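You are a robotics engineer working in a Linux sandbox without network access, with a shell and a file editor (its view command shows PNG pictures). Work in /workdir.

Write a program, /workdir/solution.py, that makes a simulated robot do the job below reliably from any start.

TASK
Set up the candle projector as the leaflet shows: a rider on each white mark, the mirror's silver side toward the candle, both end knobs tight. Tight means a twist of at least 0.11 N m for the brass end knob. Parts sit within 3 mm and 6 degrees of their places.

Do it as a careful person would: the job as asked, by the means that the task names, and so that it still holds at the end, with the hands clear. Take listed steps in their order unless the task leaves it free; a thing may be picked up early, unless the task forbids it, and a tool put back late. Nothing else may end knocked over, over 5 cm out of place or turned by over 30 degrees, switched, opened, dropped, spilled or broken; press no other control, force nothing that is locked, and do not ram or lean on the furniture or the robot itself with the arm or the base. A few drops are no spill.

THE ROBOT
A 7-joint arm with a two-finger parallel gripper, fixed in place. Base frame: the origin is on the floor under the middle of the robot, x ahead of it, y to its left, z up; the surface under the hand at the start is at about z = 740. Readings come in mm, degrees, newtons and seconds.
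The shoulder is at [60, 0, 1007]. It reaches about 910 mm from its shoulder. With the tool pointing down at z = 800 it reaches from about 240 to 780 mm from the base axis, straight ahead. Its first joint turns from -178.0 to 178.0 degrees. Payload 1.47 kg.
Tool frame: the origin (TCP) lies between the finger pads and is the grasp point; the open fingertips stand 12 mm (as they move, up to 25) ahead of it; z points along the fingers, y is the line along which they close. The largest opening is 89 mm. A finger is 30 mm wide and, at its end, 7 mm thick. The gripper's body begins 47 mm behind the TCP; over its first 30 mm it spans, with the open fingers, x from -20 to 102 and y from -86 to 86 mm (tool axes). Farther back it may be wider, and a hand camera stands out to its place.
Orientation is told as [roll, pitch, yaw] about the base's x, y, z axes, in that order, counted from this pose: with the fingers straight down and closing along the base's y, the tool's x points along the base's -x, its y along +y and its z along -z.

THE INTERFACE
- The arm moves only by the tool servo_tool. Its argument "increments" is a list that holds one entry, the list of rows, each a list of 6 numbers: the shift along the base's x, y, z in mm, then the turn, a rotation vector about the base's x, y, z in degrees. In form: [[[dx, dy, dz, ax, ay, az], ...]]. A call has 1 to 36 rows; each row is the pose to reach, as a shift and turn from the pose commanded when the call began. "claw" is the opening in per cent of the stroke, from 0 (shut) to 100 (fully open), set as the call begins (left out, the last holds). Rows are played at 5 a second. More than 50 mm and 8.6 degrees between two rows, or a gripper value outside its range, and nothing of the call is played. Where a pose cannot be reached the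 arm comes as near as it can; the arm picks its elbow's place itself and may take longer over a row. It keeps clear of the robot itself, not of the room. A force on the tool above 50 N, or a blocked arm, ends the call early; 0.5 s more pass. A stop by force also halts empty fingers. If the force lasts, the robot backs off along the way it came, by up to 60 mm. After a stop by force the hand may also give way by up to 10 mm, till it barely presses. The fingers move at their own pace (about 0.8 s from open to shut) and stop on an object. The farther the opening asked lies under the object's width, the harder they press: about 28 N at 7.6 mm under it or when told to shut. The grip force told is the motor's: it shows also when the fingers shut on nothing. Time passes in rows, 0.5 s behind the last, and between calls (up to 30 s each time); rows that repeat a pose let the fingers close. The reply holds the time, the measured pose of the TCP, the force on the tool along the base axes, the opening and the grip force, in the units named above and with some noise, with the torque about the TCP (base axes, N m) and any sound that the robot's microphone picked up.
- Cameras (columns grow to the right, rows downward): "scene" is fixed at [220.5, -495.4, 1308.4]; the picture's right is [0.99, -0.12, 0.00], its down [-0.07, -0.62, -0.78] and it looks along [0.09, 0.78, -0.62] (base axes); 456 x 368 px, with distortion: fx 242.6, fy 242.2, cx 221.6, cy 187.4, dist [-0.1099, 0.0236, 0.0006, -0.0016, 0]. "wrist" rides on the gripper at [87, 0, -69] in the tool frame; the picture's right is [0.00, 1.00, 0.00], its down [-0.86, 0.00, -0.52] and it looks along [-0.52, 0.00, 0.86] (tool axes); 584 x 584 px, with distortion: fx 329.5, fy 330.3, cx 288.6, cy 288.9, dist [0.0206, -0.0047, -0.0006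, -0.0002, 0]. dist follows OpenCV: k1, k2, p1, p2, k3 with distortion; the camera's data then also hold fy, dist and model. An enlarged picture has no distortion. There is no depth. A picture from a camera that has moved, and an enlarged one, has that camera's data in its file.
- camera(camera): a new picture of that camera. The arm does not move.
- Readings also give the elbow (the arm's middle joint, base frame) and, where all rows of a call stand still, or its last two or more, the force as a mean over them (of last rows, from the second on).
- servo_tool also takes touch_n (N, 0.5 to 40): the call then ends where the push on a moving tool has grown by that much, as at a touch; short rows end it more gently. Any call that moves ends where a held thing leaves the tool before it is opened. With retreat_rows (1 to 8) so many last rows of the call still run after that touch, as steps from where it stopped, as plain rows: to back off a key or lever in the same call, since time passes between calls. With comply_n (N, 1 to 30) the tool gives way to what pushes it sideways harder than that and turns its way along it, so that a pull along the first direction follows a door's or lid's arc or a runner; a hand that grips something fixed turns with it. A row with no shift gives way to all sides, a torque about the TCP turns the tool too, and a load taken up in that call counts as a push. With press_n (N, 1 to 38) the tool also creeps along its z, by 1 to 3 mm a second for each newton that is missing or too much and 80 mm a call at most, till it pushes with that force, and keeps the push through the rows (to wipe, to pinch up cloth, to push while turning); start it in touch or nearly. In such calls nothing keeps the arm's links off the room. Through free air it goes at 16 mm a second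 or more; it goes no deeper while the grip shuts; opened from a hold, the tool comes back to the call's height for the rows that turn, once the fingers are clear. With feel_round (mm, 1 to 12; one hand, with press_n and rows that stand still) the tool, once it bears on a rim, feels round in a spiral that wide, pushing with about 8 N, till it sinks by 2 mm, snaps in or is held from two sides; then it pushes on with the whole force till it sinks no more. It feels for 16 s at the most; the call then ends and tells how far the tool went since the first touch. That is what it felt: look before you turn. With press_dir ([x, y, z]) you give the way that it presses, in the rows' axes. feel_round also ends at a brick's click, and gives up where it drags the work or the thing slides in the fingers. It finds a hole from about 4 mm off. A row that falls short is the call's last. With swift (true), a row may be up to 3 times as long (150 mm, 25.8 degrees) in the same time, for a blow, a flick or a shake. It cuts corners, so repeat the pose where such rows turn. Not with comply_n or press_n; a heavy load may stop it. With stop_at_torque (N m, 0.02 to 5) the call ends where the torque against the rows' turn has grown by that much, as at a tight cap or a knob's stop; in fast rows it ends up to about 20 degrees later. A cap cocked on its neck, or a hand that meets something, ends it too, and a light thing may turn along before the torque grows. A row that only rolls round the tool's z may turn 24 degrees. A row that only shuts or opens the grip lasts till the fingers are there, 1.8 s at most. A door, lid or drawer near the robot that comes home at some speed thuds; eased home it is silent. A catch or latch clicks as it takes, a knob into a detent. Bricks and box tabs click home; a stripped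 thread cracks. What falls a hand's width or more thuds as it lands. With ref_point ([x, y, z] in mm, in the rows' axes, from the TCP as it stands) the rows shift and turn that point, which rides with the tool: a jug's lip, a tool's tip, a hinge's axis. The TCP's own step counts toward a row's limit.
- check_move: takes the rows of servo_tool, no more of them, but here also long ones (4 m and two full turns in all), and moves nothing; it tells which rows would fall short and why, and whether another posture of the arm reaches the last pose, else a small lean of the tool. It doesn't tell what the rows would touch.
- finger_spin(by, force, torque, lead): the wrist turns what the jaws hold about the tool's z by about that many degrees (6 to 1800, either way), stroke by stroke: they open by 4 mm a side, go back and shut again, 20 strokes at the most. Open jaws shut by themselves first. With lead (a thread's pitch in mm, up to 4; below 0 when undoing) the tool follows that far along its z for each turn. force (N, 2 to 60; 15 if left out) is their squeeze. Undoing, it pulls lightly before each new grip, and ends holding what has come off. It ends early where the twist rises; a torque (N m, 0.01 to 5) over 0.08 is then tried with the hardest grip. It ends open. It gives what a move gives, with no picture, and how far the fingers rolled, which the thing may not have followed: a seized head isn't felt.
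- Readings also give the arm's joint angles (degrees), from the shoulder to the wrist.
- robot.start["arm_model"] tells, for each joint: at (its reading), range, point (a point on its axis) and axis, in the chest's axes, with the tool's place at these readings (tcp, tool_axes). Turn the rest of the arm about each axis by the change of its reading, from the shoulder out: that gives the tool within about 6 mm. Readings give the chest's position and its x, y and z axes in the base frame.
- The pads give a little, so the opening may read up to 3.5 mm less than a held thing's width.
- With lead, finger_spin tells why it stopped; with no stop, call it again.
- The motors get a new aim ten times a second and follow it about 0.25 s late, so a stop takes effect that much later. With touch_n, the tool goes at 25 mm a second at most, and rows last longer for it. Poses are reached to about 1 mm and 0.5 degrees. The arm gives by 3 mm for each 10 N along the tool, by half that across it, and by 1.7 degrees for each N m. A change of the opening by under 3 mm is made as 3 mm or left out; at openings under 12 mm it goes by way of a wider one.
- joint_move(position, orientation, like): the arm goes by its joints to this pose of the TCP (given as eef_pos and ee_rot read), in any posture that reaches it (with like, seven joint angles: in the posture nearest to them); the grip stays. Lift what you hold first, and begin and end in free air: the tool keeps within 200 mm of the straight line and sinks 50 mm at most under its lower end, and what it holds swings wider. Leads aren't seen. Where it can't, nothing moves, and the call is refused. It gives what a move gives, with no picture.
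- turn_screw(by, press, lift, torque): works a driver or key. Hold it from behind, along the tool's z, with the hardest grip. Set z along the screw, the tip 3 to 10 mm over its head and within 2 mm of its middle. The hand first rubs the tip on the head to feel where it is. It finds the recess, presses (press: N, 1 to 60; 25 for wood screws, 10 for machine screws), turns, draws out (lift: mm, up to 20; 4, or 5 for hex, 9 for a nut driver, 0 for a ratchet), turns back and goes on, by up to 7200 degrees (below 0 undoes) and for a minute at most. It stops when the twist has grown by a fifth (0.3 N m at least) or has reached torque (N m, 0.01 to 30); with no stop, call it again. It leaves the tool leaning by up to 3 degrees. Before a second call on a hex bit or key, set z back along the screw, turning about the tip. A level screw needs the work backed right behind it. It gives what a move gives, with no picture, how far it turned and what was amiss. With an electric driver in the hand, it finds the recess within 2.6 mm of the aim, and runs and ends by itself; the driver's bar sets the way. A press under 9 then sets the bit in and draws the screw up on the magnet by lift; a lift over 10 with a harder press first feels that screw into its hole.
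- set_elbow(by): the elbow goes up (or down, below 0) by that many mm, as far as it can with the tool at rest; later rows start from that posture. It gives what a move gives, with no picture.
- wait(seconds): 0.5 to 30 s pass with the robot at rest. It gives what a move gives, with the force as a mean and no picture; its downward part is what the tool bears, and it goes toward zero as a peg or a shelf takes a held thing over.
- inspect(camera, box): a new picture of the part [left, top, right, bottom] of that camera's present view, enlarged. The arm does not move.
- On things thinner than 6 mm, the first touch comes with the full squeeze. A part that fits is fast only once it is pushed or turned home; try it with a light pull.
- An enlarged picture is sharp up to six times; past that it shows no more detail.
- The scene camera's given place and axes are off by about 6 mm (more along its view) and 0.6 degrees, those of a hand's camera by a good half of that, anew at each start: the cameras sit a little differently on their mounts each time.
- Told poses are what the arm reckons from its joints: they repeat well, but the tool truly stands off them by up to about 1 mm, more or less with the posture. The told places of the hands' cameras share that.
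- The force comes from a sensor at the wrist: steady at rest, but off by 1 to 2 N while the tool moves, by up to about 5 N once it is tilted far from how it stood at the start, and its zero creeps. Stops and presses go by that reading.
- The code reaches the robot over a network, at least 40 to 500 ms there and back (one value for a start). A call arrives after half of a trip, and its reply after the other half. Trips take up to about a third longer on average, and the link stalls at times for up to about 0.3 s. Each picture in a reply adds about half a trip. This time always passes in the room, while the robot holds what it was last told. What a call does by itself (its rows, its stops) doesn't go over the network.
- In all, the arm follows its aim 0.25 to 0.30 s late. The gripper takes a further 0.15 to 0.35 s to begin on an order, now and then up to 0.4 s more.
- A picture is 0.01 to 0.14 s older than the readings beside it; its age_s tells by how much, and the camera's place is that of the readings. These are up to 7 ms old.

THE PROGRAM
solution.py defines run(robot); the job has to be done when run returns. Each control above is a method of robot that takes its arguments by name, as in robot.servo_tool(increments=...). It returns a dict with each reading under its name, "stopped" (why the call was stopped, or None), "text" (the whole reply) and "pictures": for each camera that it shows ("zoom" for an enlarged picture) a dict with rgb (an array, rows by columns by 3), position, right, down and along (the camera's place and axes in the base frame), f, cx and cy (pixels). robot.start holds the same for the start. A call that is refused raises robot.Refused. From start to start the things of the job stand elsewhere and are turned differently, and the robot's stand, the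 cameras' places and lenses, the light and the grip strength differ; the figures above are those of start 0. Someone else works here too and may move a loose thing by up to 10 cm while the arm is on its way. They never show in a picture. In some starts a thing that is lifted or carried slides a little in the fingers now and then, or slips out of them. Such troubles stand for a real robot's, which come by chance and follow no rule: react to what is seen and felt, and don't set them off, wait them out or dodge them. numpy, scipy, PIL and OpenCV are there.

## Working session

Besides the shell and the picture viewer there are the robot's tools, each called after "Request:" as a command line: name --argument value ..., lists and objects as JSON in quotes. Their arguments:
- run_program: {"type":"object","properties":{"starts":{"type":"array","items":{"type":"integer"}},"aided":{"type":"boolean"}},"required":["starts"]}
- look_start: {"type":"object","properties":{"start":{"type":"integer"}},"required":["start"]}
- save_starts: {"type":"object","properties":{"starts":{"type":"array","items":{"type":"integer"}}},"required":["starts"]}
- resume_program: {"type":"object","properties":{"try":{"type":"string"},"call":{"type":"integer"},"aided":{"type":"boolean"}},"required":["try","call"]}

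Start 0 reads:
time: 0.0
eef_pos: [302.6, 292.0, 1003.5]
ee_rot: [0.0, 0.0, -0.1]
wrist_force: [0.0, 0.0, 0.0]
wrist_torque: [0.0, 0.0, 0.0]
grip_width: 88.7
gripper_force: 0.1
joint angles: [49.6, -18.7, 0.7, 129.8, 0.2, 68.9, -129.8]
elbow: [31.0, -33.0, 1300.9]
chest position: [0.1, 0.1, 1007.2]
chest axes: [[1.0, -0.0004, 0.0], [0.0004, 1.0, 0.0], [0.0, 0.0, 1.0]]
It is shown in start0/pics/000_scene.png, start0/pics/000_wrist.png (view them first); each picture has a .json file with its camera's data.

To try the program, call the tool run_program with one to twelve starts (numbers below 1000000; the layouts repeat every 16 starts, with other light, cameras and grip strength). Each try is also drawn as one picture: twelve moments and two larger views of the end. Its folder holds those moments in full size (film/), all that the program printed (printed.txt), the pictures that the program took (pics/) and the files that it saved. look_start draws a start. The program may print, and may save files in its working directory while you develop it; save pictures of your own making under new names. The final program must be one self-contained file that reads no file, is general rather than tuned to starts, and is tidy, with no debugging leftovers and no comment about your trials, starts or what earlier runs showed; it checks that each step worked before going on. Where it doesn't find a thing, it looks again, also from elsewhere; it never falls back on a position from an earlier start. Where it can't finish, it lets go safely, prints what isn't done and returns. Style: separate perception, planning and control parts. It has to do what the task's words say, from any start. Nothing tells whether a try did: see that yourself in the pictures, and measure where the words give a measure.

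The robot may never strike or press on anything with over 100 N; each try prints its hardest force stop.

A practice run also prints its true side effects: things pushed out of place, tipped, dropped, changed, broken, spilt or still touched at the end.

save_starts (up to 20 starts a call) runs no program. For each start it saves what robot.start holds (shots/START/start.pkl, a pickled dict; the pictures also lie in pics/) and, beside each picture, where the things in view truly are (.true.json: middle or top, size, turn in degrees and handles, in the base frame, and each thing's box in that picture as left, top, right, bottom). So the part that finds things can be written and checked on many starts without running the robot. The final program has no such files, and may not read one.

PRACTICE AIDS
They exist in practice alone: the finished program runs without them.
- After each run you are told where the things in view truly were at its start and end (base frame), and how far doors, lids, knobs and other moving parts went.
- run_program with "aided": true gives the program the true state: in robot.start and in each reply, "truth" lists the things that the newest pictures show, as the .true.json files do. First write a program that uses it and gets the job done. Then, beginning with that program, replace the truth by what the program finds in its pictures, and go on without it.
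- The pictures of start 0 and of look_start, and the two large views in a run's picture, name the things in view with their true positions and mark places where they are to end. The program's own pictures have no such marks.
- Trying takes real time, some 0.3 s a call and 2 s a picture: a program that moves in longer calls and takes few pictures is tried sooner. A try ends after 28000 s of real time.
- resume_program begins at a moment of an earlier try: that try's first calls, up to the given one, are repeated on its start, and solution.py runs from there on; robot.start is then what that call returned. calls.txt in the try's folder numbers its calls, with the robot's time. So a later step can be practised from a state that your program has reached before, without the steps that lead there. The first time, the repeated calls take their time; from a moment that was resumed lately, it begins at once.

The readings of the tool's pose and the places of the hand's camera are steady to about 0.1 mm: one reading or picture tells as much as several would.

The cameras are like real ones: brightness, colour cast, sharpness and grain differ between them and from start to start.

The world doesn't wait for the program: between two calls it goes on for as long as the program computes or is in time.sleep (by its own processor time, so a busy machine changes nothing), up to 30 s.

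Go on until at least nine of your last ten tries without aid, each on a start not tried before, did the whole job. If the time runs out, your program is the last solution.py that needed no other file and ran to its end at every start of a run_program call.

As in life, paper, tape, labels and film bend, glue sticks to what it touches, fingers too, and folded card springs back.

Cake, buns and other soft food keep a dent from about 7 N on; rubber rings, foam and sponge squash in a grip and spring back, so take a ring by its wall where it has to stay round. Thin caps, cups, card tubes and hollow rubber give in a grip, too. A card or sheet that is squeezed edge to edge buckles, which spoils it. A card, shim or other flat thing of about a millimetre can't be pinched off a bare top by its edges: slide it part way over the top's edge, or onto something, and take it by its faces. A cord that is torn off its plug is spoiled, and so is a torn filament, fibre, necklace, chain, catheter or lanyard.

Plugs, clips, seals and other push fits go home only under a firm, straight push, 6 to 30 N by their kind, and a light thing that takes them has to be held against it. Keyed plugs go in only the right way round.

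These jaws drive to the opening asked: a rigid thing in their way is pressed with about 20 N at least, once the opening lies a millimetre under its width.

```bash
cd /workdir; ls -laR . | head -50; cat start0/pics/*.json; nproc; free -g; python3 -c "import numpy, scipy, cv2, PIL; print(numpy.__version__, scipy.__version__, cv2.__version__, PIL.__version__)"; python3 --version
```

```text
.:
total 16
drwxr-xr-x  4 agent agent 4096 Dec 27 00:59 .
drwxr-xr-x 22 root  root  4096 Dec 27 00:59 ..
drwxr-xr-x  2 agent agent 4096 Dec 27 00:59 pics
drwxr-xr-x  3 agent agent 4096 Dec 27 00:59 start0

./pics:
total 8
drwxr-xr-x 2 agent agent 4096 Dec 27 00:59 .
drwxr-xr-x 4 agent agent 4096 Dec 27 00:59 ..

./start0:
total 12
drwxr-xr-x 3 agent agent 4096 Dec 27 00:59 .
drwxr-xr-x 4 agent agent 4096 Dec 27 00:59 ..
drwxr-xr-x 2 agent agent 4096 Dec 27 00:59 pics

./start0/pics:
total 648
drwxr-xr-x 2 agent agent   4096 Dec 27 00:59 .
drwxr-xr-x 3 agent agent   4096 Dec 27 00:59 ..
-rw-r--r-- 1 agent agent    275 Jan  1  1970 000_scene.json
-rw-r--r-- 1 agent agent 271938 Jan  1  1970 000_scene.png
-rw-r--r-- 1 agent agent    274 Jan  1  1970 000_wrist.json
-rw-r--r-- 1 agent agent 371837 Jan  1  1970 000_wrist.png
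{"position": [220.5, -495.4, 1308.4], "right": [0.993, -0.1183, 0.0], "down": [-0.0734, -0.6161, -0.7843], "along": [0.0928, 0.7788, -0.6204], "f": 242.6, "cx": 221.6, "cy": 187.4, "fy": 242.2, "dist": [-0.1099, 0.0236, 0.0006, -0.0016, 0], "model": "radial", "age_s": 0.015}{"position": [216.5, 293.8, 1072.4], "right": [0.0013, 1.0, -0.002], "down": [0.8552, -0.0001, 0.5182], "along": [0.5182, -0.0024, -0.8552], "f": 329.5, "cx": 288.6, "cy": 288.9, "fy": 330.3, "dist": [0.0206, -0.0047, -0.0006, -0.0002, 0], "model": "radial", "age_s": 0.023}2
               total        used        free      shared  buff/cache   available
Mem:               3           0           3           0           0           3
Swap:              0           0           0
2.3.5 1.16.1 4.12.0 12.3.0
Python 3.13.15
```

View /workdir/start0/pics/000_scene.png

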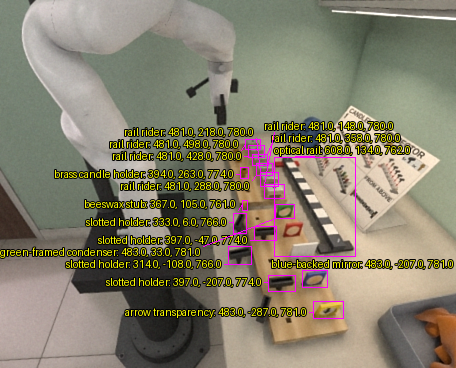

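View /workdir/start0/pics/000_wrist.png

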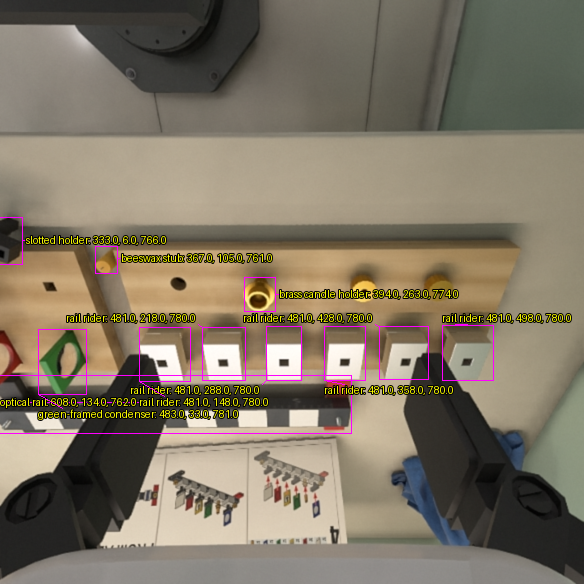

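Request:
save_starts --starts '[0,1,2,3,4,5,6,7,8,9,10,11,12,13,14,15]'

```text
shots/0: start.pkl, pics/000_scene.true.json, pics/000_wrist.true.json
shots/1: start.pkl, pics/000_scene.true.json, pics/000_wrist.true.json
shots/2: start.pkl, pics/000_scene.true.json, pics/000_wrist.true.json
shots/3: start.pkl, pics/000_scene.true.json, pics/000_wrist.true.json
shots/4: start.pkl, pics/000_scene.true.json, pics/000_wrist.true.json
shots/5: start.pkl, pics/000_scene.true.json, pics/000_wrist.true.json
shots/6: start.pkl, pics/000_scene.true.json, pics/000_wrist.true.json
shots/7: start.pkl, pics/000_scene.true.json, pics/000_wrist.true.json
shots/8: start.pkl, pics/000_scene.true.json, pics/000_wrist.true.json
shots/9: start.pkl, pics/000_scene.true.json, pics/000_wrist.true.json
shots/10: start.pkl, pics/000_scene.true.json, pics/000_wrist.true.json
shots/11: start.pkl, pics/000_scene.true.json, pics/000_wrist.true.json
shots/12: start.pkl, pics/000_scene.true.json, pics/000_wrist.true.json
shots/13: start.pkl, pics/000_scene.true.json, pics/000_wrist.true.json
shots/14: start.pkl, pics/000_scene.true.json, pics/000_wrist.true.json
shots/15: start.pkl, pics/000_scene.true.json, pics/000_wrist.true.json
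```

Request:
look_start --start 1

```text
time: 0.0
eef_pos: [359.0, 318.2, 1032.6]
ee_rot: [0.1, -0.1, -0.1]
wrist_force: [0.0, 0.0, 0.0]
wrist_torque: [0.0, 0.0, 0.0]
grip_width: 88.8
gripper_force: 0.1
joint angles: [45.5, -8.2, 1.2, 115.1, 0.2, 73.0, -133.3]
elbow: [66.0, 7.9, 1304.1]
chest position: [0.0, -0.2, 1007.0]
chest axes: [[1.0, -0.0004, 0.0], [0.0004, 1.0, 0.0], [0.0, 0.0, 1.0]]
pictures: runs/002_start1/pics/000_scene.png, runs/002_start1/pics/000_wrist.png
```

```bash
cd /workdir; ls -R shots/0 runs; cat shots/0/pics/000_scene.true.json; echo; cat shots/0/pics/000_wrist.true.json; python3 -c "
import pickle
d=pickle.load(open('shots/0/start.pkl','rb'))
for k,v in d.items():
    if k=='pictures':
        for c,p in v.items(): print(c,{a:(b if a!='rgb' else b.shape) for a,b in p.items()})
    else: print(k,v)
"
```

```text
runs:
002_start1

runs/002_start1:
pics

runs/002_start1/pics:
000_scene.json
000_scene.png
000_wrist.json
000_wrist.png

shots/0:
pics
start.pkl

shots/0/pics:
000_scene.json
000_scene.png
000_scene.true.json
000_wrist.json
000_wrist.png
000_wrist.true.json
{"time_s": 0.0, "things": [{"name": "optical rail", "centre": [608.0, 134.0, 762.0], "size": [490.0, 110.0, 45.0], "yaw": -90.0, "tilt": 0, "foot_top_z": [740.0, 785.0], "box": [274, 157, 355, 256]}, {"name": "rail rider", "centre": [481.0, 498.0, 780.0], "size": [40.0, 56.0, 32.0], "yaw": -90.0, "tilt": 0, "foot_top_z": [764.0, 796.0], "box": [245, 139, 260, 149]}, {"name": "rail rider", "centre": [481.0, 428.0, 780.0], "size": [40.0, 56.0, 32.0], "yaw": -90.0, "tilt": 0, "foot_top_z": [764.0, 796.0], "box": [248, 145, 264, 157]}, {"name": "rail rider", "centre": [481.0, 358.0, 780.0], "size": [40.0, 56.0, 32.0], "yaw": -90.0, "tilt": 0, "foot_top_z": [764.0, 796.0], "box": [252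, 154, 267, 165]}, {"name": "rail rider", "centre": [481.0, 288.0, 780.0], "size": [40.0, 56.0, 32.0], "yaw": -90.0, "tilt": 0, "foot_top_z": [764.0, 796.0], "box": [256, 163, 272, 175]}, {"name": "rail rider", "centre": [481.0, 218.0, 780.0], "size": [40.0, 56.0, 32.0], "yaw": -90.0, "tilt": 0, "foot_top_z": [764.0, 796.0], "box": [260, 172, 278, 186]}, {"name": "rail rider", "centre": [481.0, 148.0, 780.0], "size": [40.0, 56.0, 32.0], "yaw": -90.0, "tilt": 0, "foot_top_z": [764.0, 796.0], "box": [264, 184, 284, 198]}, {"name": "brass candle holder", "centre": [394.0, 263.0, 774.0], "size": [32.0, 32.0, 52.0], "yaw": -90.0, "tilt": 0, "foot_top_z": [748.0, 800.0], "box": [240, 167, 248, 178]}, {"name": "beeswax stub", "centre": [367.0, 105.0, 761.0], "size": [16.0, 16.0, 42.0], "yaw": 80.0, "tilt": 0, "foot_top_z": [740.0, 782.0], "box": [242, 200, 247, 210]}, {"name": "slotted holder", "centre": [333.0, 6.0, 766.0], "size": [18.0, 58.0, 53.0], "yaw": -29.0, "tilt": 0, "foot_top_z": [740.0, 793.0], "box": [233, 213, 246, 233]}, {"name": "blue-backed mirror", "centre": [483.0, -207.0, 781.0], "size": [8.0, 50.0, 68.0], "yaw": -90.0, "tilt": 0, "foot_top_z": [747.0, 815.0], "box": [302, 270, 327, 287]}, {"name": "slotted holder", "centre": [397.0, -47.0, 774.0], "size": [18.0, 58.0, 53.0], "yaw": -90.0, "tilt": 0, "foot_top_z": [748.0, 801.0], "box": [254, 226, 276, 240]}, {"name": "green-framed condenser", "centre": [483.0, 33.0, 781.0], "size": [8.0, 50.0, 68.0], "yaw": -90.0, "tilt": 0, "foot_top_z": [747.0, 815.0], "box": [275, 204, 294, 218]}, {"name": "slotted holder", "centre": [314.0, -108.0, 766.0], "size": [18.0, 58.0, 53.0], "yaw": 98.0, "tilt": 0, "foot_top_z": [740.0, 793.0], "box": [228, 246, 251, 264]}, {"name": "arrow transparency", "centre": [483.0, -287.0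, 781.0], "size": [8.0, 50.0, 68.0], "yaw": -90.0, "tilt": 0, "foot_top_z": [747.0, 815.0], "box": [313, 301, 343, 318]}, {"name": "slotted holder", "centre": [397.0, -207.0, 774.0], "size": [18.0, 58.0, 53.0], "yaw": -90.0, "tilt": 0, "foot_top_z": [748.0, 801.0], "box": [268, 275, 295, 291]}]}
{"time_s": 0.0, "things": [{"name": "optical rail", "centre": [608.0, 134.0, 762.0], "size": [490.0, 110.0, 45.0], "yaw": -90.0, "tilt": 0, "foot_top_z": [740.0, 785.0], "box": [-8, 375, 351, 433]}, {"name": "rail rider", "centre": [481.0, 498.0, 780.0], "size": [40.0, 56.0, 32.0], "yaw": -90.0, "tilt": 0, "foot_top_z": [764.0, 796.0], "box": [442, 325, 493, 380]}, {"name": "rail rider", "centre": [481.0, 428.0, 780.0], "size": [40.0, 56.0, 32.0], "yaw": -90.0, "tilt": 0, "foot_top_z": [764.0, 796.0], "box": [379, 326, 428, 379]}, {"name": "rail rider", "centre": [481.0, 358.0, 780.0], "size": [40.0, 56.0, 32.0], "yaw": -90.0, "tilt": 0, "foot_top_z": [764.0, 796.0], "box": [324, 326, 365, 380]}, {"name": "rail rider", "centre": [481.0, 288.0, 780.0], "size": [40.0, 56.0, 32.0], "yaw": -90.0, "tilt": 0, "foot_top_z": [764.0, 796.0], "box": [266, 326, 301, 380]}, {"name": "rail rider", "centre": [481.0, 218.0, 780.0], "size": [40.0, 56.0, 32.0], "yaw": -90.0, "tilt": 0, "foot_top_z": [764.0, 796.0], "box": [202, 327, 245, 380]}, {"name": "rail rider", "centre": [481.0, 148.0, 780.0], "size": [40.0, 56.0, 32.0], "yaw": -90.0, "tilt": 0, "foot_top_z": [764.0, 796.0], "box": [139, 327, 190, 381]}, {"name": "brass candle holder", "centre": [394.0, 263.0, 774.0], "size": [32.0, 32.0, 52.0], "yaw": -90.0, "tilt": 0, "foot_top_z": [748.0, 800.0], "box": [244, 277, 275, 311]}, {"name": "beeswax stub", "centre": [367.0, 105.0, 761.0], "size": [16.0, 16.0, 42.0], "yaw": 80.0, "tilt": 0, "foot_top_z":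 [740.0, 782.0], "box": [95, 246, 117, 273]}, {"name": "slotted holder", "centre": [333.0, 6.0, 766.0], "size": [18.0, 58.0, 53.0], "yaw": -29.0, "tilt": 0, "foot_top_z": [740.0, 793.0], "box": [-8, 217, 22, 264]}, {"name": "blue-backed mirror", "centre": [483.0, -207.0, 781.0], "size": [8.0, 50.0, 68.0], "yaw": -90.0, "tilt": 0, "foot_top_z": [747.0, 815.0]}, {"name": "slotted holder", "centre": [397.0, -47.0, 774.0], "size": [18.0, 58.0, 53.0], "yaw": -90.0, "tilt": 0, "foot_top_z": [748.0, 801.0]}, {"name": "green-framed condenser", "centre": [483.0, 33.0, 781.0], "size": [8.0, 50.0, 68.0], "yaw": -90.0, "tilt": 0, "foot_top_z": [747.0, 815.0], "box": [38, 329, 86, 394]}, {"name": "slotted holder", "centre": [314.0, -108.0, 766.0], "size": [18.0, 58.0, 53.0], "yaw": 98.0, "tilt": 0, "foot_top_z": [740.0, 793.0]}, {"name": "arrow transparency", "centre": [483.0, -287.0, 781.0], "size": [8.0, 50.0, 68.0], "yaw": -90.0, "tilt": 0, "foot_top_z": [747.0, 815.0]}, {"name": "slotted holder", "centre": [397.0, -207.0, 774.0], "size": [18.0, 58.0, 53.0], "yaw": -90.0, "tilt": 0, "foot_top_z": [748.0, 801.0]}]}stopped None
text time: 0.0
eef_pos: [302.6, 292.0, 1003.5]
ee_rot: [0.0, 0.0, -0.1]
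wrist_force: [0.0, 0.0, 0.0]
wrist_torque: [0.0, 0.0, 0.0]
grip_width: 88.7
gripper_force: 0.1
joint angles: [49.6, -18.7, 0.7, 129.8, 0.2, 68.9, -129.8]
elbow: [31.0, -33.0, 1300.9]
chest position: [0.1, 0.1, 1007.2]
chest axes: [[1.0, -0.0004, 0.0], [0.0004, 1.0, 0.0], [0.0, 0.0, 1.0]]
time 0.0
eef_pos [302.6, 292.0, 1003.5]
ee_rot [0.0, 0.0, -0.1]
wrist_force [0.0, 0.0, 0.0]
wrist_torque [0.0, 0.0, 0.0]
grip_width 88.7
gripper_force 0.1
joint angles [49.6, -18.7, 0.7, 129.8, 0.2, 68.9, -129.8]
elbow [31.0, -33.0, 1300.9]
chest position [0.1, 0.1, 1007.2]
chest axes [[1.0, -0.0004, 0.0], [0.0004, 1.0, 0.0], [0.0, 0.0, 1.0]]
scene {'position': array([ 220.5, -495.4, 1308.4]), 'right': array([ 0.993 , -0.1183,  0.    ]), 'down': array([-0.0734, -0.6161, -0.7843]), 'along': array([ 0.0928,  0.7788, -0.6204]), 'f': 242.6, 'cx': 221.6, 'cy': 187.4, 'fy': 242.2, 'dist': array([-0.1099,  0.0236,  0.0006, -0.0016,  0.    ]), 'model': 'radial', 'age_s': 0.015, 'rgb': (368, 456, 3)}
wrist {'position': array([ 216.5,  293.8, 1072.4]), 'right': array([ 0.0013,  1.    , -0.002 ]), 'down': array([ 8.552e-01, -1.000e-04,  5.182e-01]), 'along': array([ 0.5182, -0.0024, -0.8552]), 'f': 329.5, 'cx': 288.6, 'cy': 288.9, 'fy': 330.3, 'dist': array([ 0.0206, -0.0047, -0.0006, -0.0002,  0.    ]), 'model': 'radial', 'age_s': 0.023, 'rgb': (584, 584, 3)}
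arm_model {'at': [49.59, -18.65, 0.66, 129.76, 0.2, 68.9, -129.82], 'range': [[-175.0, 175.0], [-116.0, 118.0], [-175.0, 175.0], [-3.0, 181.0], [-175.0, 175.0], [-95.0, 178.0], [-175.0, 175.0]], 'point': [[60.0, 0.0, 0.0], [60.0, 0.0, 0.0], [-0.7, -71.4, 277.6], [31.0, -33.1, 294.4], [253.5, 233.8, 243.4], [253.5, 233.8, 243.4], [302.3, 292.1, 146.4]], 'axis': [[0.0, 0.0, 1.0], [-0.7614, 0.6482, 0.0], [-0.2073, -0.2435, 0.9475], [-0.7684, 0.6399, -0.0037], [0.598, 0.716, -0.3601], [-0.7676, 0.6409, -0.0005], [0.0003, -0.0004, -1.0]], 'slides': [False, False, False, False, False, False, False], 'tcp': [302.3, 292.0, -3.4], 'tool_axes': [[-1.0, 0.0006, -0.0003], [0.0006, 1.0, -0.0004], [0.0003, -0.0004, -1.0]]}
```

View /workdir/runs/002_start1/pics/000_scene.png

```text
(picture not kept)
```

View /workdir/runs/002_start1/pics/000_wrist.png

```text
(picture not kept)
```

```bash
cd /workdir; mkdir -p tmp; cat > mont.py <<'E'
import sys,cv2,numpy as np
def mont(files,out,cols,scale=1.0):
    ims=[cv2.imread(f) for f in files]
    ims=[cv2.resize(i,None,fx=scale,fy=scale,interpolation=cv2.INTER_AREA if scale<1 else cv2.INTER_CUBIC) for i in ims]
    h=max(i.shape[0] for i in ims);w=max(i.shape[1] for i in ims)
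    rows=(len(ims)+cols-1)//cols
    M=np.zeros((rows*h,cols*w,3),np.uint8)
    for k,i in enumerate(ims):
        M[k//cols*h:k//cols*h+i.shape[0],k%cols*w:k%cols*w+i.shape[1]]=i
    cv2.imwrite(out,M)
if __name__=='__main__':
    mont(sys.argv[4:],sys.argv[1],int(sys.argv[2]),float(sys.argv[3]))
E
python3 - <<'E'
import pickle,cv2,json
for s in range(16):
    d=pickle.load(open(f'shots/{s}/start.pkl','rb'))
    for c in ('scene','wrist'):
        cv2.imwrite(f'tmp/s{s:02d}_{c}.png',d['pictures'][c]['rgb'][...,::-1])
    print(s,d['eef_pos'],d['ee_rot'],d['chest position'],d['pictures']['scene']['position'])
    T={}
    for c in ('scene','wrist'):
        for t in json.load(open(f'shots/{s}/pics/000_{c}.true.json'))['things']:
            T[(t['name'],tuple(t['centre']))]=t
    for k,t in sorted(T.items()):
        if s<6 or 'rider' not in t['name']: print('   ',t['name'],t['centre'],t['yaw'],t['tilt'],t['size'] if s<2 else '')
E
python3 mont.py tmp/m.png 4 1 tmp/s??_scene.png
```

```text
0 [302.6, 292.0, 1003.5] [0.0, 0.0, -0.1] [0.1, 0.1, 1007.2] [ 220.5 -495.4 1308.4]
    arrow transparency [483.0, -287.0, 781.0] -90.0 0 [8.0, 50.0, 68.0]
    beeswax stub [367.0, 105.0, 761.0] 80.0 0 [16.0, 16.0, 42.0]
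    blue-backed mirror [483.0, -207.0, 781.0] -90.0 0 [8.0, 50.0, 68.0]
    brass candle holder [394.0, 263.0, 774.0] -90.0 0 [32.0, 32.0, 52.0]
    green-framed condenser [483.0, 33.0, 781.0] -90.0 0 [8.0, 50.0, 68.0]
    optical rail [608.0, 134.0, 762.0] -90.0 0 [490.0, 110.0, 45.0]
    rail rider [481.0, 148.0, 780.0] -90.0 0 [40.0, 56.0, 32.0]
    rail rider [481.0, 218.0, 780.0] -90.0 0 [40.0, 56.0, 32.0]
    rail rider [481.0, 288.0, 780.0] -90.0 0 [40.0, 56.0, 32.0]
    rail rider [481.0, 358.0, 780.0] -90.0 0 [40.0, 56.0, 32.0]
    rail rider [481.0, 428.0, 780.0] -90.0 0 [40.0, 56.0, 32.0]
    rail rider [481.0, 498.0, 780.0] -90.0 0 [40.0, 56.0, 32.0]
    slotted holder [314.0, -108.0, 766.0] 98.0 0 [18.0, 58.0, 53.0]
    slotted holder [333.0, 6.0, 766.0] -29.0 0 [18.0, 58.0, 53.0]
    slotted holder [397.0, -207.0, 774.0] -90.0 0 [18.0, 58.0, 53.0]
    slotted holder [397.0, -47.0, 774.0] -90.0 0 [18.0, 58.0, 53.0]
1 [359.0, 318.2, 1032.6] [0.1, -0.1, -0.1] [0.0, -0.2, 1007.0] [ 400.4 -495.5 1468.3]
    arrow transparency [483.0, -137.0, 781.0] -90.0 0 [8.0, 50.0, 68.0]
    beeswax stub [343.0, 251.0, 761.0] 75.0 0 [16.0, 16.0, 42.0]
    blue-backed mirror [483.0, -57.0, 781.0] -90.0 0 [8.0, 50.0, 68.0]
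    brass candle holder [404.0, 418.0, 774.0] -91.0 0 [32.0, 32.0, 52.0]
    green-framed condenser [483.0, 183.0, 781.0] -90.0 0 [8.0, 50.0, 68.0]
    optical rail [609.0, 248.0, 762.0] -90.0 0 [490.0, 110.0, 45.0]
    rail rider [489.0, 302.0, 780.0] -91.0 0 [40.0, 56.0, 32.0]
    rail rider [490.0, 372.0, 780.0] -91.0 0 [40.0, 56.0, 32.0]
    rail rider [491.0, 442.0, 780.0] -91.0 0 [40.0, 56.0, 32.0]
    rail rider [492.0, 512.0, 780.0] -91.0 0 [40.0, 56.0, 32.0]
    rail rider [493.0, 582.0, 780.0] -91.0 0 [40.0, 56.0, 32.0]
    rail rider [494.0, 652.0, 780.0] -91.0 0 [40.0, 56.0, 32.0]
    slotted holder [311.0, 57.0, 766.0] 34.0 0 [18.0, 58.0, 53.0]
    slotted holder [340.0, -154.0, 766.0] -49.0 0 [18.0, 58.0, 53.0]
    slotted holder [397.0, 103.0, 774.0] -90.0 0 [18.0, 58.0, 53.0]
    slotted holder [397.0, 183.0, 774.0] -90.0 0 [18.0, 58.0, 53.0]
2 [423.9, 325.2, 1059.4] [0.0, 0.0, 0.0] [0.0, -0.2, 1007.1] [  53.   500.  1307.1]
    arrow transparency [615.0, 209.0, 781.0] -45.0 0 
    beeswax stub [199.0, 424.0, 761.0] 142.0 0 
    blue-backed mirror [559.0, 266.0, 781.0] -45.0 0 
    brass candle holder [182.0, 532.0, 774.0] -45.0 0 
    green-framed condenser [389.0, 436.0, 781.0] -45.0 0 
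    optical rail [461.0, 570.0, 762.0] 136.0 0 
    rail rider [77.0, 760.0, 780.0] -45.0 0 
    rail rider [127.0, 711.0, 780.0] -45.0 0 
    rail rider [176.0, 661.0, 780.0] -45.0 0 
    rail rider [226.0, 612.0, 780.0] -45.0 0 
    rail rider [275.0, 562.0, 780.0] -45.0 0 
    rail rider [325.0, 513.0, 780.0] -45.0 0 
    slotted holder [328.0, 375.0, 774.0] -45.0 0 
    slotted holder [385.0, 318.0, 774.0] -45.0 0 
    slotted holder [419.0, 156.0, 766.0] -99.0 0 
    slotted holder [492.0, 76.0, 766.0] -97.0 0 
3 [-15.1, 467.2, 1048.8] [0.0, 0.0, 0.0] [-0.1, 0.1, 1006.9] [ 220.5  498.5 1466.4]
    arrow transparency [544.0, 209.0, 781.0] -45.0 0 
    beeswax stub [188.0, 401.0, 761.0] -149.0 0 
    blue-backed mirror [488.0, 266.0, 781.0] -45.0 0 
    brass candle holder [98.0, 542.0, 774.0] -44.0 0 
    green-framed condenser [318.0, 436.0, 781.0] -45.0 0 
    optical rail [361.0, 571.0, 762.0] -45.0 0 
    rail rider [-9.0, 769.0, 780.0] -44.0 0 
    rail rider [41.0, 720.0, 780.0] -44.0 0 
    rail rider [91.0, 671.0, 780.0] -44.0 0 
    rail rider [141.0, 622.0, 780.0] -44.0 0 
    rail rider [191.0, 573.0, 780.0] -44.0 0 
    rail rider [241.0, 524.0, 780.0] -44.0 0 
    slotted holder [218.0, 342.0, 766.0] -15.0 0 
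    slotted holder [284.0, 218.0, 766.0] -43.0 0 
    slotted holder [314.0, 318.0, 774.0] -45.0 0 
    slotted holder [382.0, 132.0, 766.0] -64.0 0 
4 [205.6, 296.7, 1042.0] [0.0, 0.0, 0.0] [-0.0, -0.1, 1007.0] [ 221.2 -496.  1467.9]
    arrow transparency [483.0, -337.0, 781.0] -90.0 0 
    beeswax stub [344.0, 144.0, 761.0] -75.0 0 
    blue-backed mirror [483.0, -257.0, 781.0] -90.0 0 
    brass candle holder [394.0, 213.0, 774.0] -90.0 0 
    green-framed condenser [483.0, -17.0, 781.0] -90.0 0 
    optical rail [629.0, 12.0, 762.0] -91.0 0 
    rail rider [481.0, 98.0, 780.0] -90.0 0 
    rail rider [481.0, 168.0, 780.0] -90.0 0 
    rail rider [481.0, 238.0, 780.0] -90.0 0 
    rail rider [481.0, 308.0, 780.0] -90.0 0 
    rail rider [481.0, 378.0, 780.0] -90.0 0 
    rail rider [481.0, 448.0, 780.0] -90.0 0 
    slotted holder [302.0, -194.0, 766.0] 85.0 0 
    slotted holder [330.0, -2.0, 766.0] 57.0 0 
    slotted holder [346.0, -273.0, 766.0] 88.0 0 
    slotted holder [397.0, -97.0, 774.0] -90.0 0 
5 [433.2, -162.9, 1083.7] [0.0, 0.0, 0.0] [0.1, 0.1, 1007.0] [  53.8  498.6 1467.8]
    arrow transparency [483.0, -237.0, 781.0] -90.0 0 
    beeswax stub [359.0, 214.0, 768.0] -95.0 0 
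    blue-backed mirror [483.0, -157.0, 781.0] -90.0 0 
    brass candle holder [367.0, 304.0, 774.0] -95.0 0 
    green-framed condenser [483.0, 83.0, 781.0] -90.0 0 
    optical rail [608.0, 121.0, 762.0] -92.0 0 
    rail rider [444.0, 182.0, 780.0] -95.0 0 
    rail rider [450.0, 252.0, 780.0] -95.0 0 
    rail rider [455.0, 322.0, 780.0] -95.0 0 
    rail rider [461.0, 391.0, 780.0] -95.0 0 
    rail rider [467.0, 461.0, 780.0] -95.0 0 
    rail rider [473.0, 531.0, 780.0] -95.0 0 
    slotted holder [307.0, -92.0, 766.0] 172.0 0 
    slotted holder [310.0, -183.0, 766.0] 77.0 0 
    slotted holder [332.0, 102.0, 766.0] 61.0 0 
    slotted holder [397.0, 3.0, 774.0] -90.0 0 
6 [196.0, 322.7, 1077.8] [-0.1, 0.0, 0.0] [-0.1, -0.1, 1007.1] [ 398.4  499.2 1466.5]
    arrow transparency [544.0, 209.0, 781.0] -45.0 0 
    beeswax stub [57.0, 458.0, 748.0] 120.0 90 
    blue-backed mirror [488.0, 266.0, 781.0] -45.0 0 
    brass candle holder [94.0, 529.0, 774.0] -43.0 0 
    green-framed condenser [318.0, 436.0, 781.0] -45.0 0 
    optical rail [361.0, 571.0, 762.0] -45.0 0 
    slotted holder [221.0, 318.0, 766.0] 46.0 0 
    slotted holder [314.0, 318.0, 774.0] -45.0 0 
    slotted holder [324.0, 173.0, 766.0] 87.0 0 
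    slotted holder [598.0, 307.0, 766.0] -61.0 0 
7 [414.8, 205.0, 1069.5] [0.0, 0.1, -0.1] [-0.1, -0.1, 1006.9] [ 402.2 -496.9 1467.6]
    arrow transparency [483.0, -237.0, 781.0] -90.0 0 
    beeswax stub [387.0, 146.0, 761.0] -117.0 0 
    blue-backed mirror [483.0, -157.0, 781.0] -90.0 0 
    brass candle holder [394.0, 313.0, 774.0] -90.0 0 
    green-framed condenser [483.0, 83.0, 781.0] -90.0 0 
    optical rail [598.0, 153.0, 762.0] -90.0 0 
    slotted holder [322.0, -77.0, 766.0] -170.0 0 
    slotted holder [343.0, 3.0, 766.0] 114.0 0 
    slotted holder [347.0, 64.0, 766.0] -33.0 0 
    slotted holder [578.0, -209.0, 766.0] -73.0 0 
8 [364.4, 354.4, 1009.5] [0.0, 0.0, 0.0] [-0.1, -0.1, 1006.9] [  51.9 -495.8 1468.4]
    arrow transparency [449.0, -243.0, 781.0] -102.0 0 
    beeswax stub [343.0, 170.0, 761.0] -1.0 0 
    blue-backed mirror [465.0, -165.0, 781.0] -102.0 0 
    brass candle holder [394.0, 313.0, 774.0] -90.0 0 
    green-framed condenser [515.0, 70.0, 781.0] -102.0 0 
    optical rail [609.0, 148.0, 762.0] -90.0 0 
    slotted holder [287.0, -168.0, 749.0] 159.0 90 
    slotted holder [310.0, -35.0, 749.0] 160.0 90 
    slotted holder [415.0, 10.0, 774.0] -102.0 0 
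    slotted holder [431.0, 88.0, 774.0] -102.0 0 
9 [434.3, 310.6, 1056.3] [0.0, 0.0, 0.0] [-0.0, -0.0, 1007.2] [ 402.2 -496.7 1467.8]
    arrow transparency [483.0, -137.0, 781.0] -90.0 0 
    beeswax stub [335.0, 370.0, 761.0] 73.0 0 
    blue-backed mirror [483.0, -57.0, 781.0] -90.0 0 
    brass candle holder [394.0, 413.0, 774.0] -90.0 0 
    green-framed condenser [483.0, 183.0, 781.0] -90.0 0 
    optical rail [609.0, 248.0, 762.0] -90.0 0 
    slotted holder [314.0, -47.0, 766.0] -2.0 0 
    slotted holder [397.0, 103.0, 774.0] -90.0 0 
    slotted holder [397.0, 183.0, 774.0] -90.0 0 
    slotted holder [562.0, -115.0, 766.0] -10.0 0 
10 [-98.0, 456.8, 1026.9] [0.0, 0.0, 0.0] [0.0, -0.1, 1007.1] [ 398.1  499.1 1466.6]
    arrow transparency [580.0, 245.0, 781.0] -45.0 0 
    beeswax stub [205.0, 506.0, 768.0] -45.0 0 
    blue-backed mirror [523.0, 301.0, 781.0] -45.0 0 
    brass candle holder [107.0, 528.0, 766.0] 140.0 0 
    green-framed condenser [353.0, 471.0, 781.0] -45.0 0 
    optical rail [397.0, 606.0, 762.0] -45.0 0 
    slotted holder [293.0, 410.0, 774.0] -45.0 0 
    slotted holder [349.0, 354.0, 774.0] -45.0 0 
    slotted holder [473.0, 113.0, 766.0] -114.0 0 
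    slotted holder [633.0, 325.0, 766.0] 142.0 0 
11 [223.0, 283.9, 1078.5] [0.0, 0.0, 0.0] [-0.0, -0.0, 1007.0] [ 221.  -495.8 1308.1]
    arrow transparency [483.0, -287.0, 781.0] -90.0 0 
    beeswax stub [334.0, 219.0, 761.0] 10.0 0 
    blue-backed mirror [483.0, -207.0, 781.0] -90.0 0 
    brass candle holder [403.0, 256.0, 774.0] -89.0 0 
    green-framed condenser [483.0, 33.0, 781.0] -90.0 0 
    optical rail [609.0, 98.0, 762.0] -90.0 0 
    slotted holder [327.0, -290.0, 749.0] -125.0 90 
    slotted holder [330.0, 129.0, 766.0] -3.0 0 
    slotted holder [397.0, -47.0, 774.0] -90.0 0 
    slotted holder [562.0, -259.0, 766.0] -124.0 0 
12 [391.3, -3.0, 1045.9] [0.0, 0.1, 0.0] [0.0, -0.1, 1007.0] [  54.5  499.4 1468.3]
    arrow transparency [533.0, -187.0, 781.0] -90.0 0 
    beeswax stub [396.0, 266.0, 761.0] 25.0 0 
    blue-backed mirror [533.0, -107.0, 781.0] -90.0 0 
    brass candle holder [444.0, 363.0, 774.0] -90.0 0 
    green-framed condenser [533.0, 133.0, 781.0] -90.0 0 
    optical rail [658.0, 198.0, 762.0] -90.0 0 
    slotted holder [351.0, -11.0, 766.0] -103.0 0 
    slotted holder [361.0, 161.0, 749.0] -3.0 90 
    slotted holder [447.0, -107.0, 774.0] -90.0 0 
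    slotted holder [447.0, 53.0, 774.0] -90.0 0 
13 [382.5, 170.0, 1101.2] [0.0, 0.0, -0.1] [0.1, -0.0, 1007.0] [ 401.5 -496.  1468.1]
    arrow transparency [489.0, -284.0, 781.0] -87.0 0 
    beeswax stub [345.0, 167.0, 761.0] 165.0 0 
    blue-backed mirror [484.0, -204.0, 781.0] -87.0 0 
    brass candle holder [402.0, 247.0, 774.0] -89.0 0 
    green-framed condenser [471.0, 35.0, 781.0] -87.0 0 
    optical rail [609.0, 98.0, 762.0] -90.0 0 
    slotted holder [334.0, -140.0, 766.0] -129.0 0 
    slotted holder [386.0, 31.0, 774.0] -87.0 0 
    slotted holder [390.0, -49.0, 774.0] -87.0 0 
    slotted holder [398.0, -209.0, 774.0] -87.0 0 
14 [122.7, 383.9, 1095.5] [-0.1, -0.1, 0.1] [0.1, 0.1, 1006.9] [ 220.   647.7 1306.7]
    arrow transparency [580.0, 245.0, 781.0] -45.0 0 
    beeswax stub [206.0, 421.0, 761.0] 79.0 0 
    blue-backed mirror [523.0, 301.0, 781.0] -45.0 0 
    brass candle holder [111.0, 520.0, 766.0] -53.0 0 
    green-framed condenser [353.0, 471.0, 781.0] -45.0 0 
    optical rail [394.0, 597.0, 762.0] -46.0 0 
    slotted holder [212.0, 357.0, 749.0] 22.0 90 
    slotted holder [330.0, 299.0, 766.0] -109.0 0 
    slotted holder [406.0, 222.0, 766.0] -104.0 0 
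    slotted holder [430.0, 151.0, 766.0] 150.0 0 
15 [412.6, 339.2, 1061.5] [0.0, 0.0, -0.1] [0.0, -0.0, 1007.0] [ 401.8 -495.8 1468.5]
    arrow transparency [533.0, -237.0, 781.0] -90.0 0 
    beeswax stub [442.0, 146.0, 761.0] 164.0 0 
    blue-backed mirror [533.0, -157.0, 781.0] -90.0 0 
    brass candle holder [405.0, 318.0, 774.0] -87.0 0 
    green-framed condenser [533.0, 83.0, 781.0] -90.0 0 
    optical rail [651.0, 151.0, 762.0] -89.0 0 
    slotted holder [360.0, -170.0, 766.0] -71.0 0 
    slotted holder [374.0, -71.0, 766.0] -25.0 0 
    slotted holder [393.0, 94.0, 766.0] 107.0 0 
    slotted holder [447.0, 3.0, 774.0] -90.0 0 
```

View /workdir/tmp/m.png

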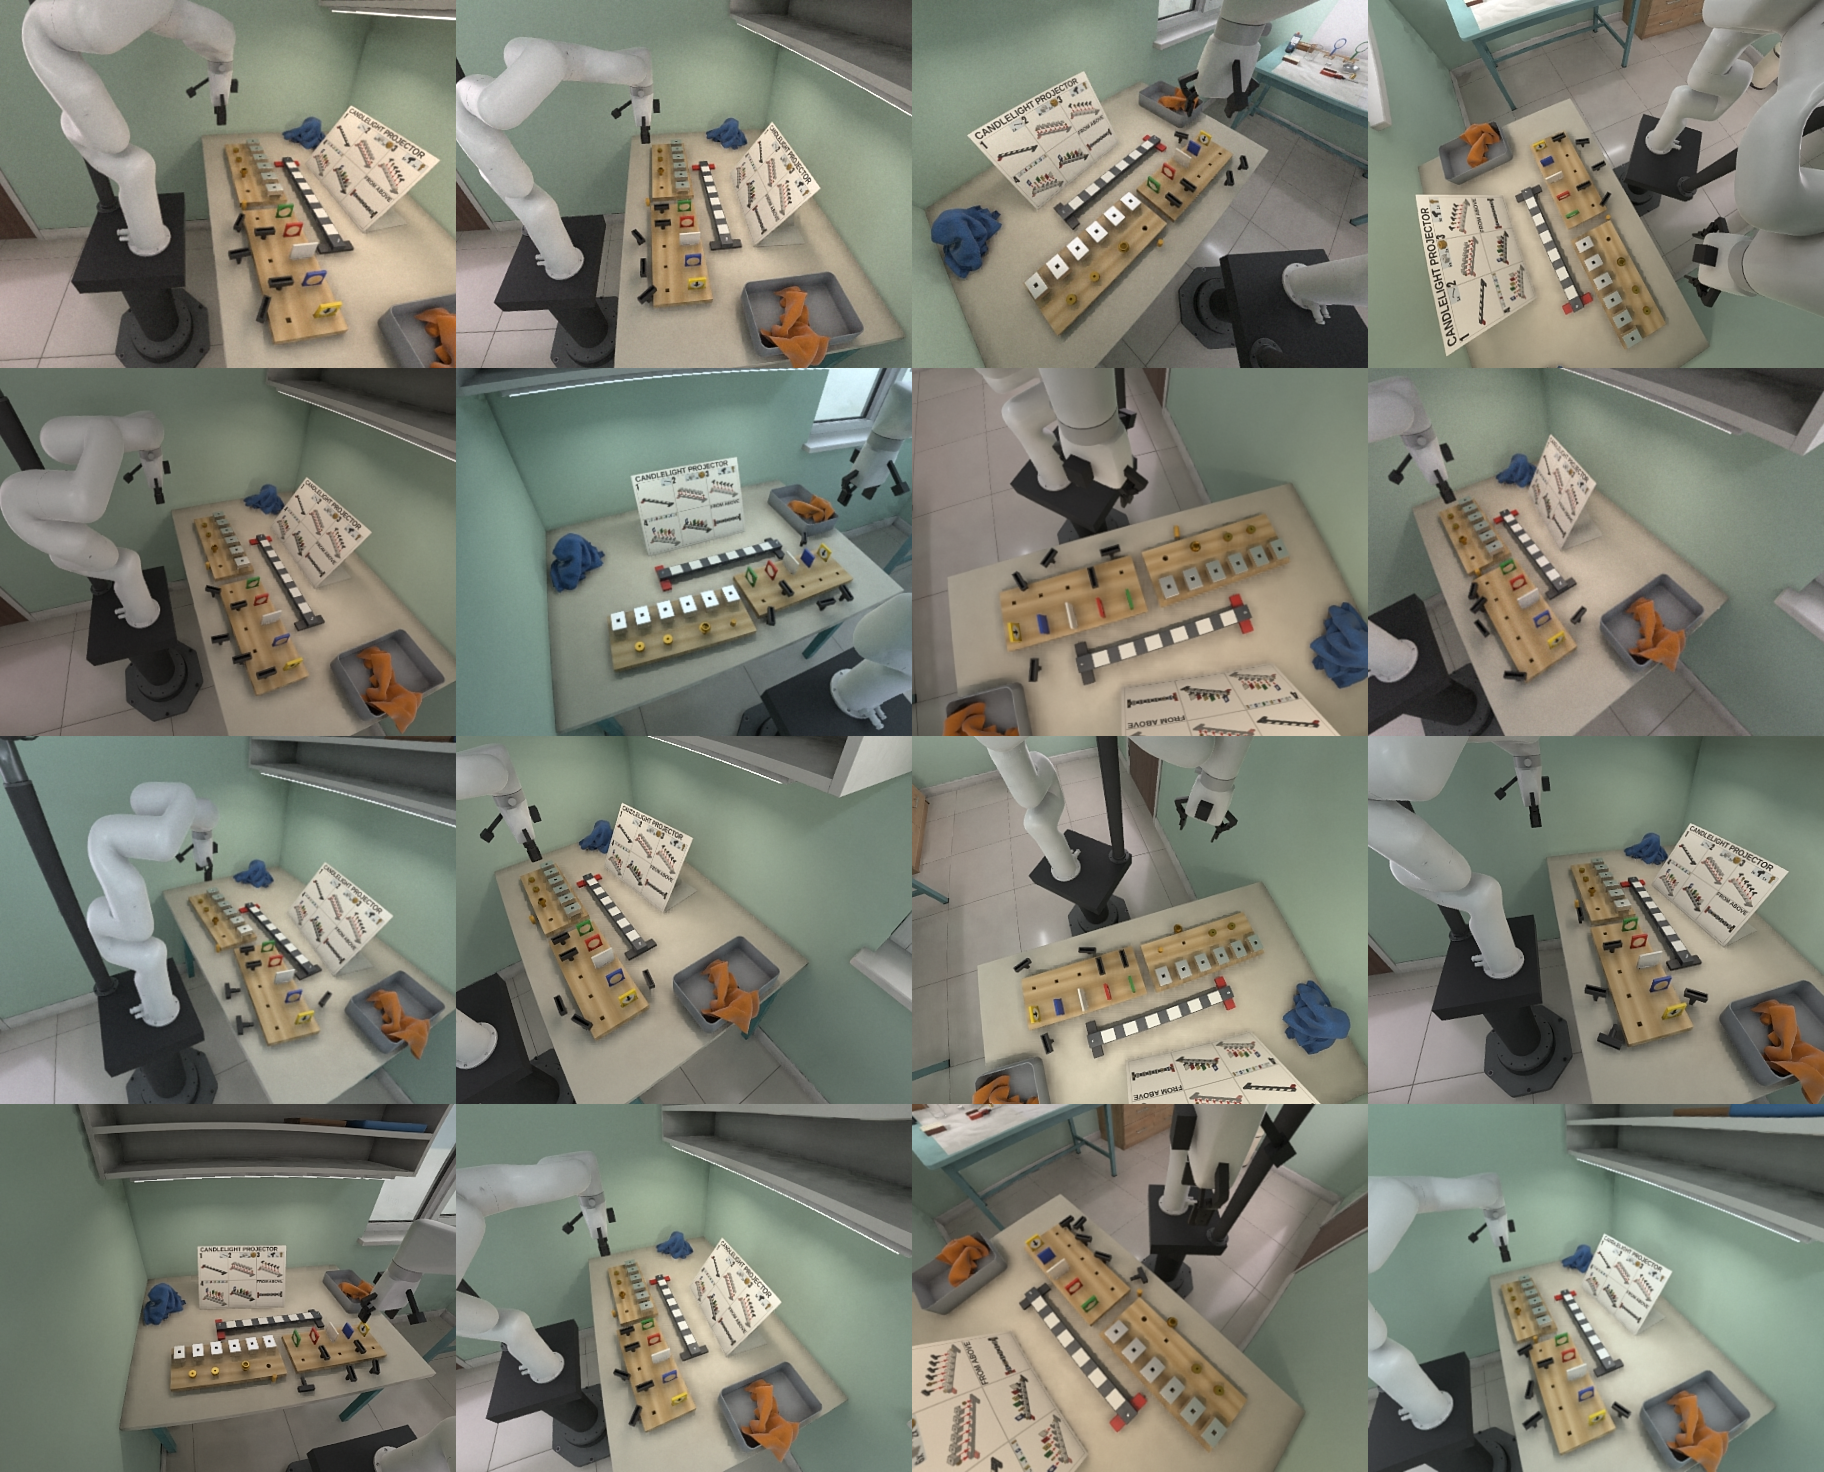

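```bash
cd /workdir; cat > xlib.py <<'E'
import numpy as np, cv2, pickle
from scipy.spatial.transform import Rotation as Rot
R0=np.diag([-1.,1.,-1.])
def rot_of(rpy): return Rot.from_euler('xyz',rpy,degrees=True).as_matrix()@R0
def rpy_of(R): return Rot.from_matrix(R@R0.T).as_euler('xyz',degrees=True)
class A:
    def __init__(s,robot):
        s.r=robot; s.last=robot.start; s.p=np.array(robot.start['eef_pos'],float); s.R=rot_of(robot.start['ee_rot']); s.n=0
    def move(s,p,R=None,step=45,astep=8,**kw):
        p=np.array(p,float); R=s.R if R is None else R
        rv=Rot.from_matrix(R@s.R.T).as_rotvec(degrees=True); d=p-s.p
        n=int(max(1,np.ceil(np.linalg.norm(d)/step),np.ceil(np.linalg.norm(rv)/astep)))
        if n>36:
            s.move(s.p+d/2,Rot.from_rotvec(rv/2,degrees=True).as_matrix()@s.R,step,astep,**kw); return s.move(p,R,step,astep,**kw)
        rows=[list(map(float,np.r_[d,rv]*(k+1)/n)) for k in range(n)]
        o=s.r.servo_tool(increments=[rows],**kw); s.last=o
        s.p=p; s.R=R
        if o['stopped']:
            print('STOP',o['stopped']); s.p=np.array(o['eef_pos']); s.R=rot_of(o['ee_rot'])
        return o
    def snap(s,name,cam='wrist',box=None):
        o=s.r.camera(camera=cam) if box is None else s.r.inspect(camera=cam,box=box)
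        p=list(o['pictures'].values())[0]
        cv2.imwrite(name+'.png',p['rgb'][...,::-1]); pickle.dump(o,open(name+'.pkl','wb'))
        return o
E
cat xlib.py > solution.py; cat >> solution.py <<'E'
def run(robot):
    a=A(robot)
    o=a.move([430,98,1050],rot_of([0,0,0]))
    print(o['text']); print(o.keys(), o['pictures'].keys())
    o=a.snap('top'); print(o['text']); print(o.keys())
    o=a.move([600,98,1050],rot_of([0,-35,0]))
    print(o['text'])
    a.snap('leaf')
    o=a.move([640,98,1000],rot_of([0,-45,0]))
    print(o['text'])
    a.snap('leaf2')
    o=a.snap('leafz',box=[100,100,484,484]); print(o['text']); print({k:(v if k!='rgb' else v.shape) for k,v in o['pictures']['zoom'].items()})
    print(o.get('truth'))
E
```

```text
(no output)
```

Request:
run_program --starts '[0]' --aided true

```text
start 0: the program ran to its end; ended at 5 s after 7 calls; force stops 0; side effects: none; picture: runs/003_start0/film.png
truly, at the start (base frame, mm): optical rail middle [608.0, 134.0, 762.0], turned -90.0 degrees; rail rider middle [481.0, 498.0, 780.0], turned -90.0 degrees; rail rider middle [481.0, 428.0, 780.0], turned -90.0 degrees; rail rider middle [481.0, 358.0, 780.0], turned -90.0 degrees; rail rider middle [481.0, 288.0, 780.0], turned -90.0 degrees; rail rider middle [481.0, 218.0, 780.0], turned -90.0 degrees; rail rider middle [481.0, 148.0, 780.0], turned -90.0 degrees; brass candle holder middle [394.0, 263.0, 774.0], turned -90.0 degrees; beeswax stub middle [367.0, 105.0, 761.0], turned 80.0 degrees; slotted holder middle [333.0, 6.0, 766.0], turned -29.0 degrees; blue-backed mirror middle [483.0, -207.0, 781.0], turned -90.0 degrees; slotted holder middle [397.0, -47.0, 774.0], turned -90.0 degrees; green-framed condenser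 middle [483.0, 33.0, 781.0], turned -90.0 degrees; slotted holder middle [314.0, -108.0, 766.0], turned 98.0 degrees; arrow transparency middle [483.0, -287.0, 781.0], turned -90.0 degrees; slotted holder middle [397.0, -207.0, 774.0], turned -90.0 degrees
truly, at the end (base frame, mm): optical rail middle [608.0, 134.0, 762.0], turned -90.0 degrees; rail rider middle [481.0, 498.0, 780.0], turned -90.0 degrees; rail rider middle [481.0, 428.0, 780.0], turned -90.0 degrees; rail rider middle [481.0, 358.0, 780.0], turned -90.0 degrees; rail rider middle [481.0, 288.0, 780.0], turned -90.0 degrees; rail rider middle [481.0, 218.0, 780.0], turned -90.0 degrees; rail rider middle [481.0, 148.0, 780.0], turned -90.0 degrees; brass candle holder middle [394.0, 263.0, 774.0], turned -90.0 degrees; beeswax stub middle [367.0, 105.0, 761.0], turned 80.0 degrees; slotted holder middle [333.0, 6.0, 766.0], turned -29.0 degrees; blue-backed mirror middle [483.0, -207.0, 781.0], turned -90.0 degrees; slotted holder middle [397.0, -47.0, 774.0], turned -90.0 degrees; green-framed condenser middle [483.0, 33.0, 781.0], turned -90.0 degrees; slotted holder middle [314.0, -108.0, 766.0], turned 98.0 degrees; arrow transparency middle [483.0, -287.0, 781.0], turned -90.0 degrees; slotted holder middle [397.0, -207.0, 774.0], turned -90.0 degrees
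[-7.0e-04,  1.0e+00, -5.1e-03]), 'down': array([0.2363, 0.0051, 0.9717]), 'along': array([ 9.717e-01, -5.000e-04, -2.363e-01]), 'f': 504.3, 'cx': 286.7, 'cy': 287.0, 'age_s': 0.018, 'rgb': (584, 584, 3)}
[{'name': 'optical rail', 'centre': [608.0, 134.0, 762.0], 'size': [490.0, 110.0, 45.0], 'yaw': -90.0, 'tilt': 0, 'foot_top_z': [740.0, 785.0]}, {'name': 'rail rider', 'centre': [481.0, 498.0, 780.0], 'size': [40.0, 56.0, 32.0], 'yaw': -90.0, 'tilt': 0, 'foot_top_z': [764.0, 796.0]}, {'name': 'rail rider', 'centre': [481.0, 428.0, 780.0], 'size': [40.0, 56.0, 32.0], 'yaw': -90.0, 'tilt': 0, 'foot_top_z': [764.0, 796.0]}, {'name': 'rail rider', 'centre': [481.0, 358.0, 780.0], 'size': [40.0, 56.0, 32.0], 'yaw': -90.0, 'tilt': 0, 'foot_top_z': [764.0, 796.0]}, {'name': 'rail rider', 'centre': [481.0, 288.0, 780.0], 'size': [40.0, 56.0, 32.0], 'yaw': -90.0, 'tilt': 0, 'foot_top_z': [764.0, 796.0]}, {'name': 'rail rider', 'centre': [481.0, 218.0, 780.0], 'size': [40.0, 56.0, 32.0], 'yaw': -90.0, 'tilt': 0, 'foot_top_z': [764.0, 796.0]}, {'name': 'rail rider', 'centre': [481.0, 148.0, 780.0], 'size': [40.0, 56.0, 32.0], 'yaw': -90.0, 'tilt': 0, 'foot_top_z': [764.0, 796.0]}, {'name': 'brass candle holder', 'centre': [394.0, 263.0, 774.0], 'size': [32.0, 32.0, 52.0], 'yaw': -90.0, 'tilt': 0, 'foot_top_z': [748.0, 800.0]}, {'name': 'beeswax stub', 'centre': [367.0, 105.0, 761.0], 'size': [16.0, 16.0, 42.0], 'yaw': 80.0, 'tilt': 0, 'foot_top_z': [740.0, 782.0]}, {'name': 'slotted holder', 'centre': [333.0, 6.0, 766.0], 'size': [18.0, 58.0, 53.0], 'yaw': -29.0, 'tilt': 0, 'foot_top_z': [740.0, 793.0]}, {'name': 'blue-backed mirror', 'centre': [483.0, -207.0, 781.0], 'size': [8.0, 50.0, 68.0], 'yaw': -90.0, 'tilt': 0, 'foot_top_z': [747.0, 815.0]}, {'name': 'slotted holder', 'centre':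 [397.0, -47.0, 774.0], 'size': [18.0, 58.0, 53.0], 'yaw': -90.0, 'tilt': 0, 'foot_top_z': [748.0, 801.0]}, {'name': 'green-framed condenser', 'centre': [483.0, 33.0, 781.0], 'size': [8.0, 50.0, 68.0], 'yaw': -90.0, 'tilt': 0, 'foot_top_z': [747.0, 815.0]}, {'name': 'slotted holder', 'centre': [314.0, -108.0, 766.0], 'size': [18.0, 58.0, 53.0], 'yaw': 98.0, 'tilt': 0, 'foot_top_z': [740.0, 793.0]}, {'name': 'arrow transparency', 'centre': [483.0, -287.0, 781.0], 'size': [8.0, 50.0, 68.0], 'yaw': -90.0, 'tilt': 0, 'foot_top_z': [747.0, 815.0]}, {'name': 'slotted holder', 'centre': [397.0, -207.0, 774.0], 'size': [18.0, 58.0, 53.0], 'yaw': -90.0, 'tilt': 0, 'foot_top_z': [748.0, 801.0]}]
```

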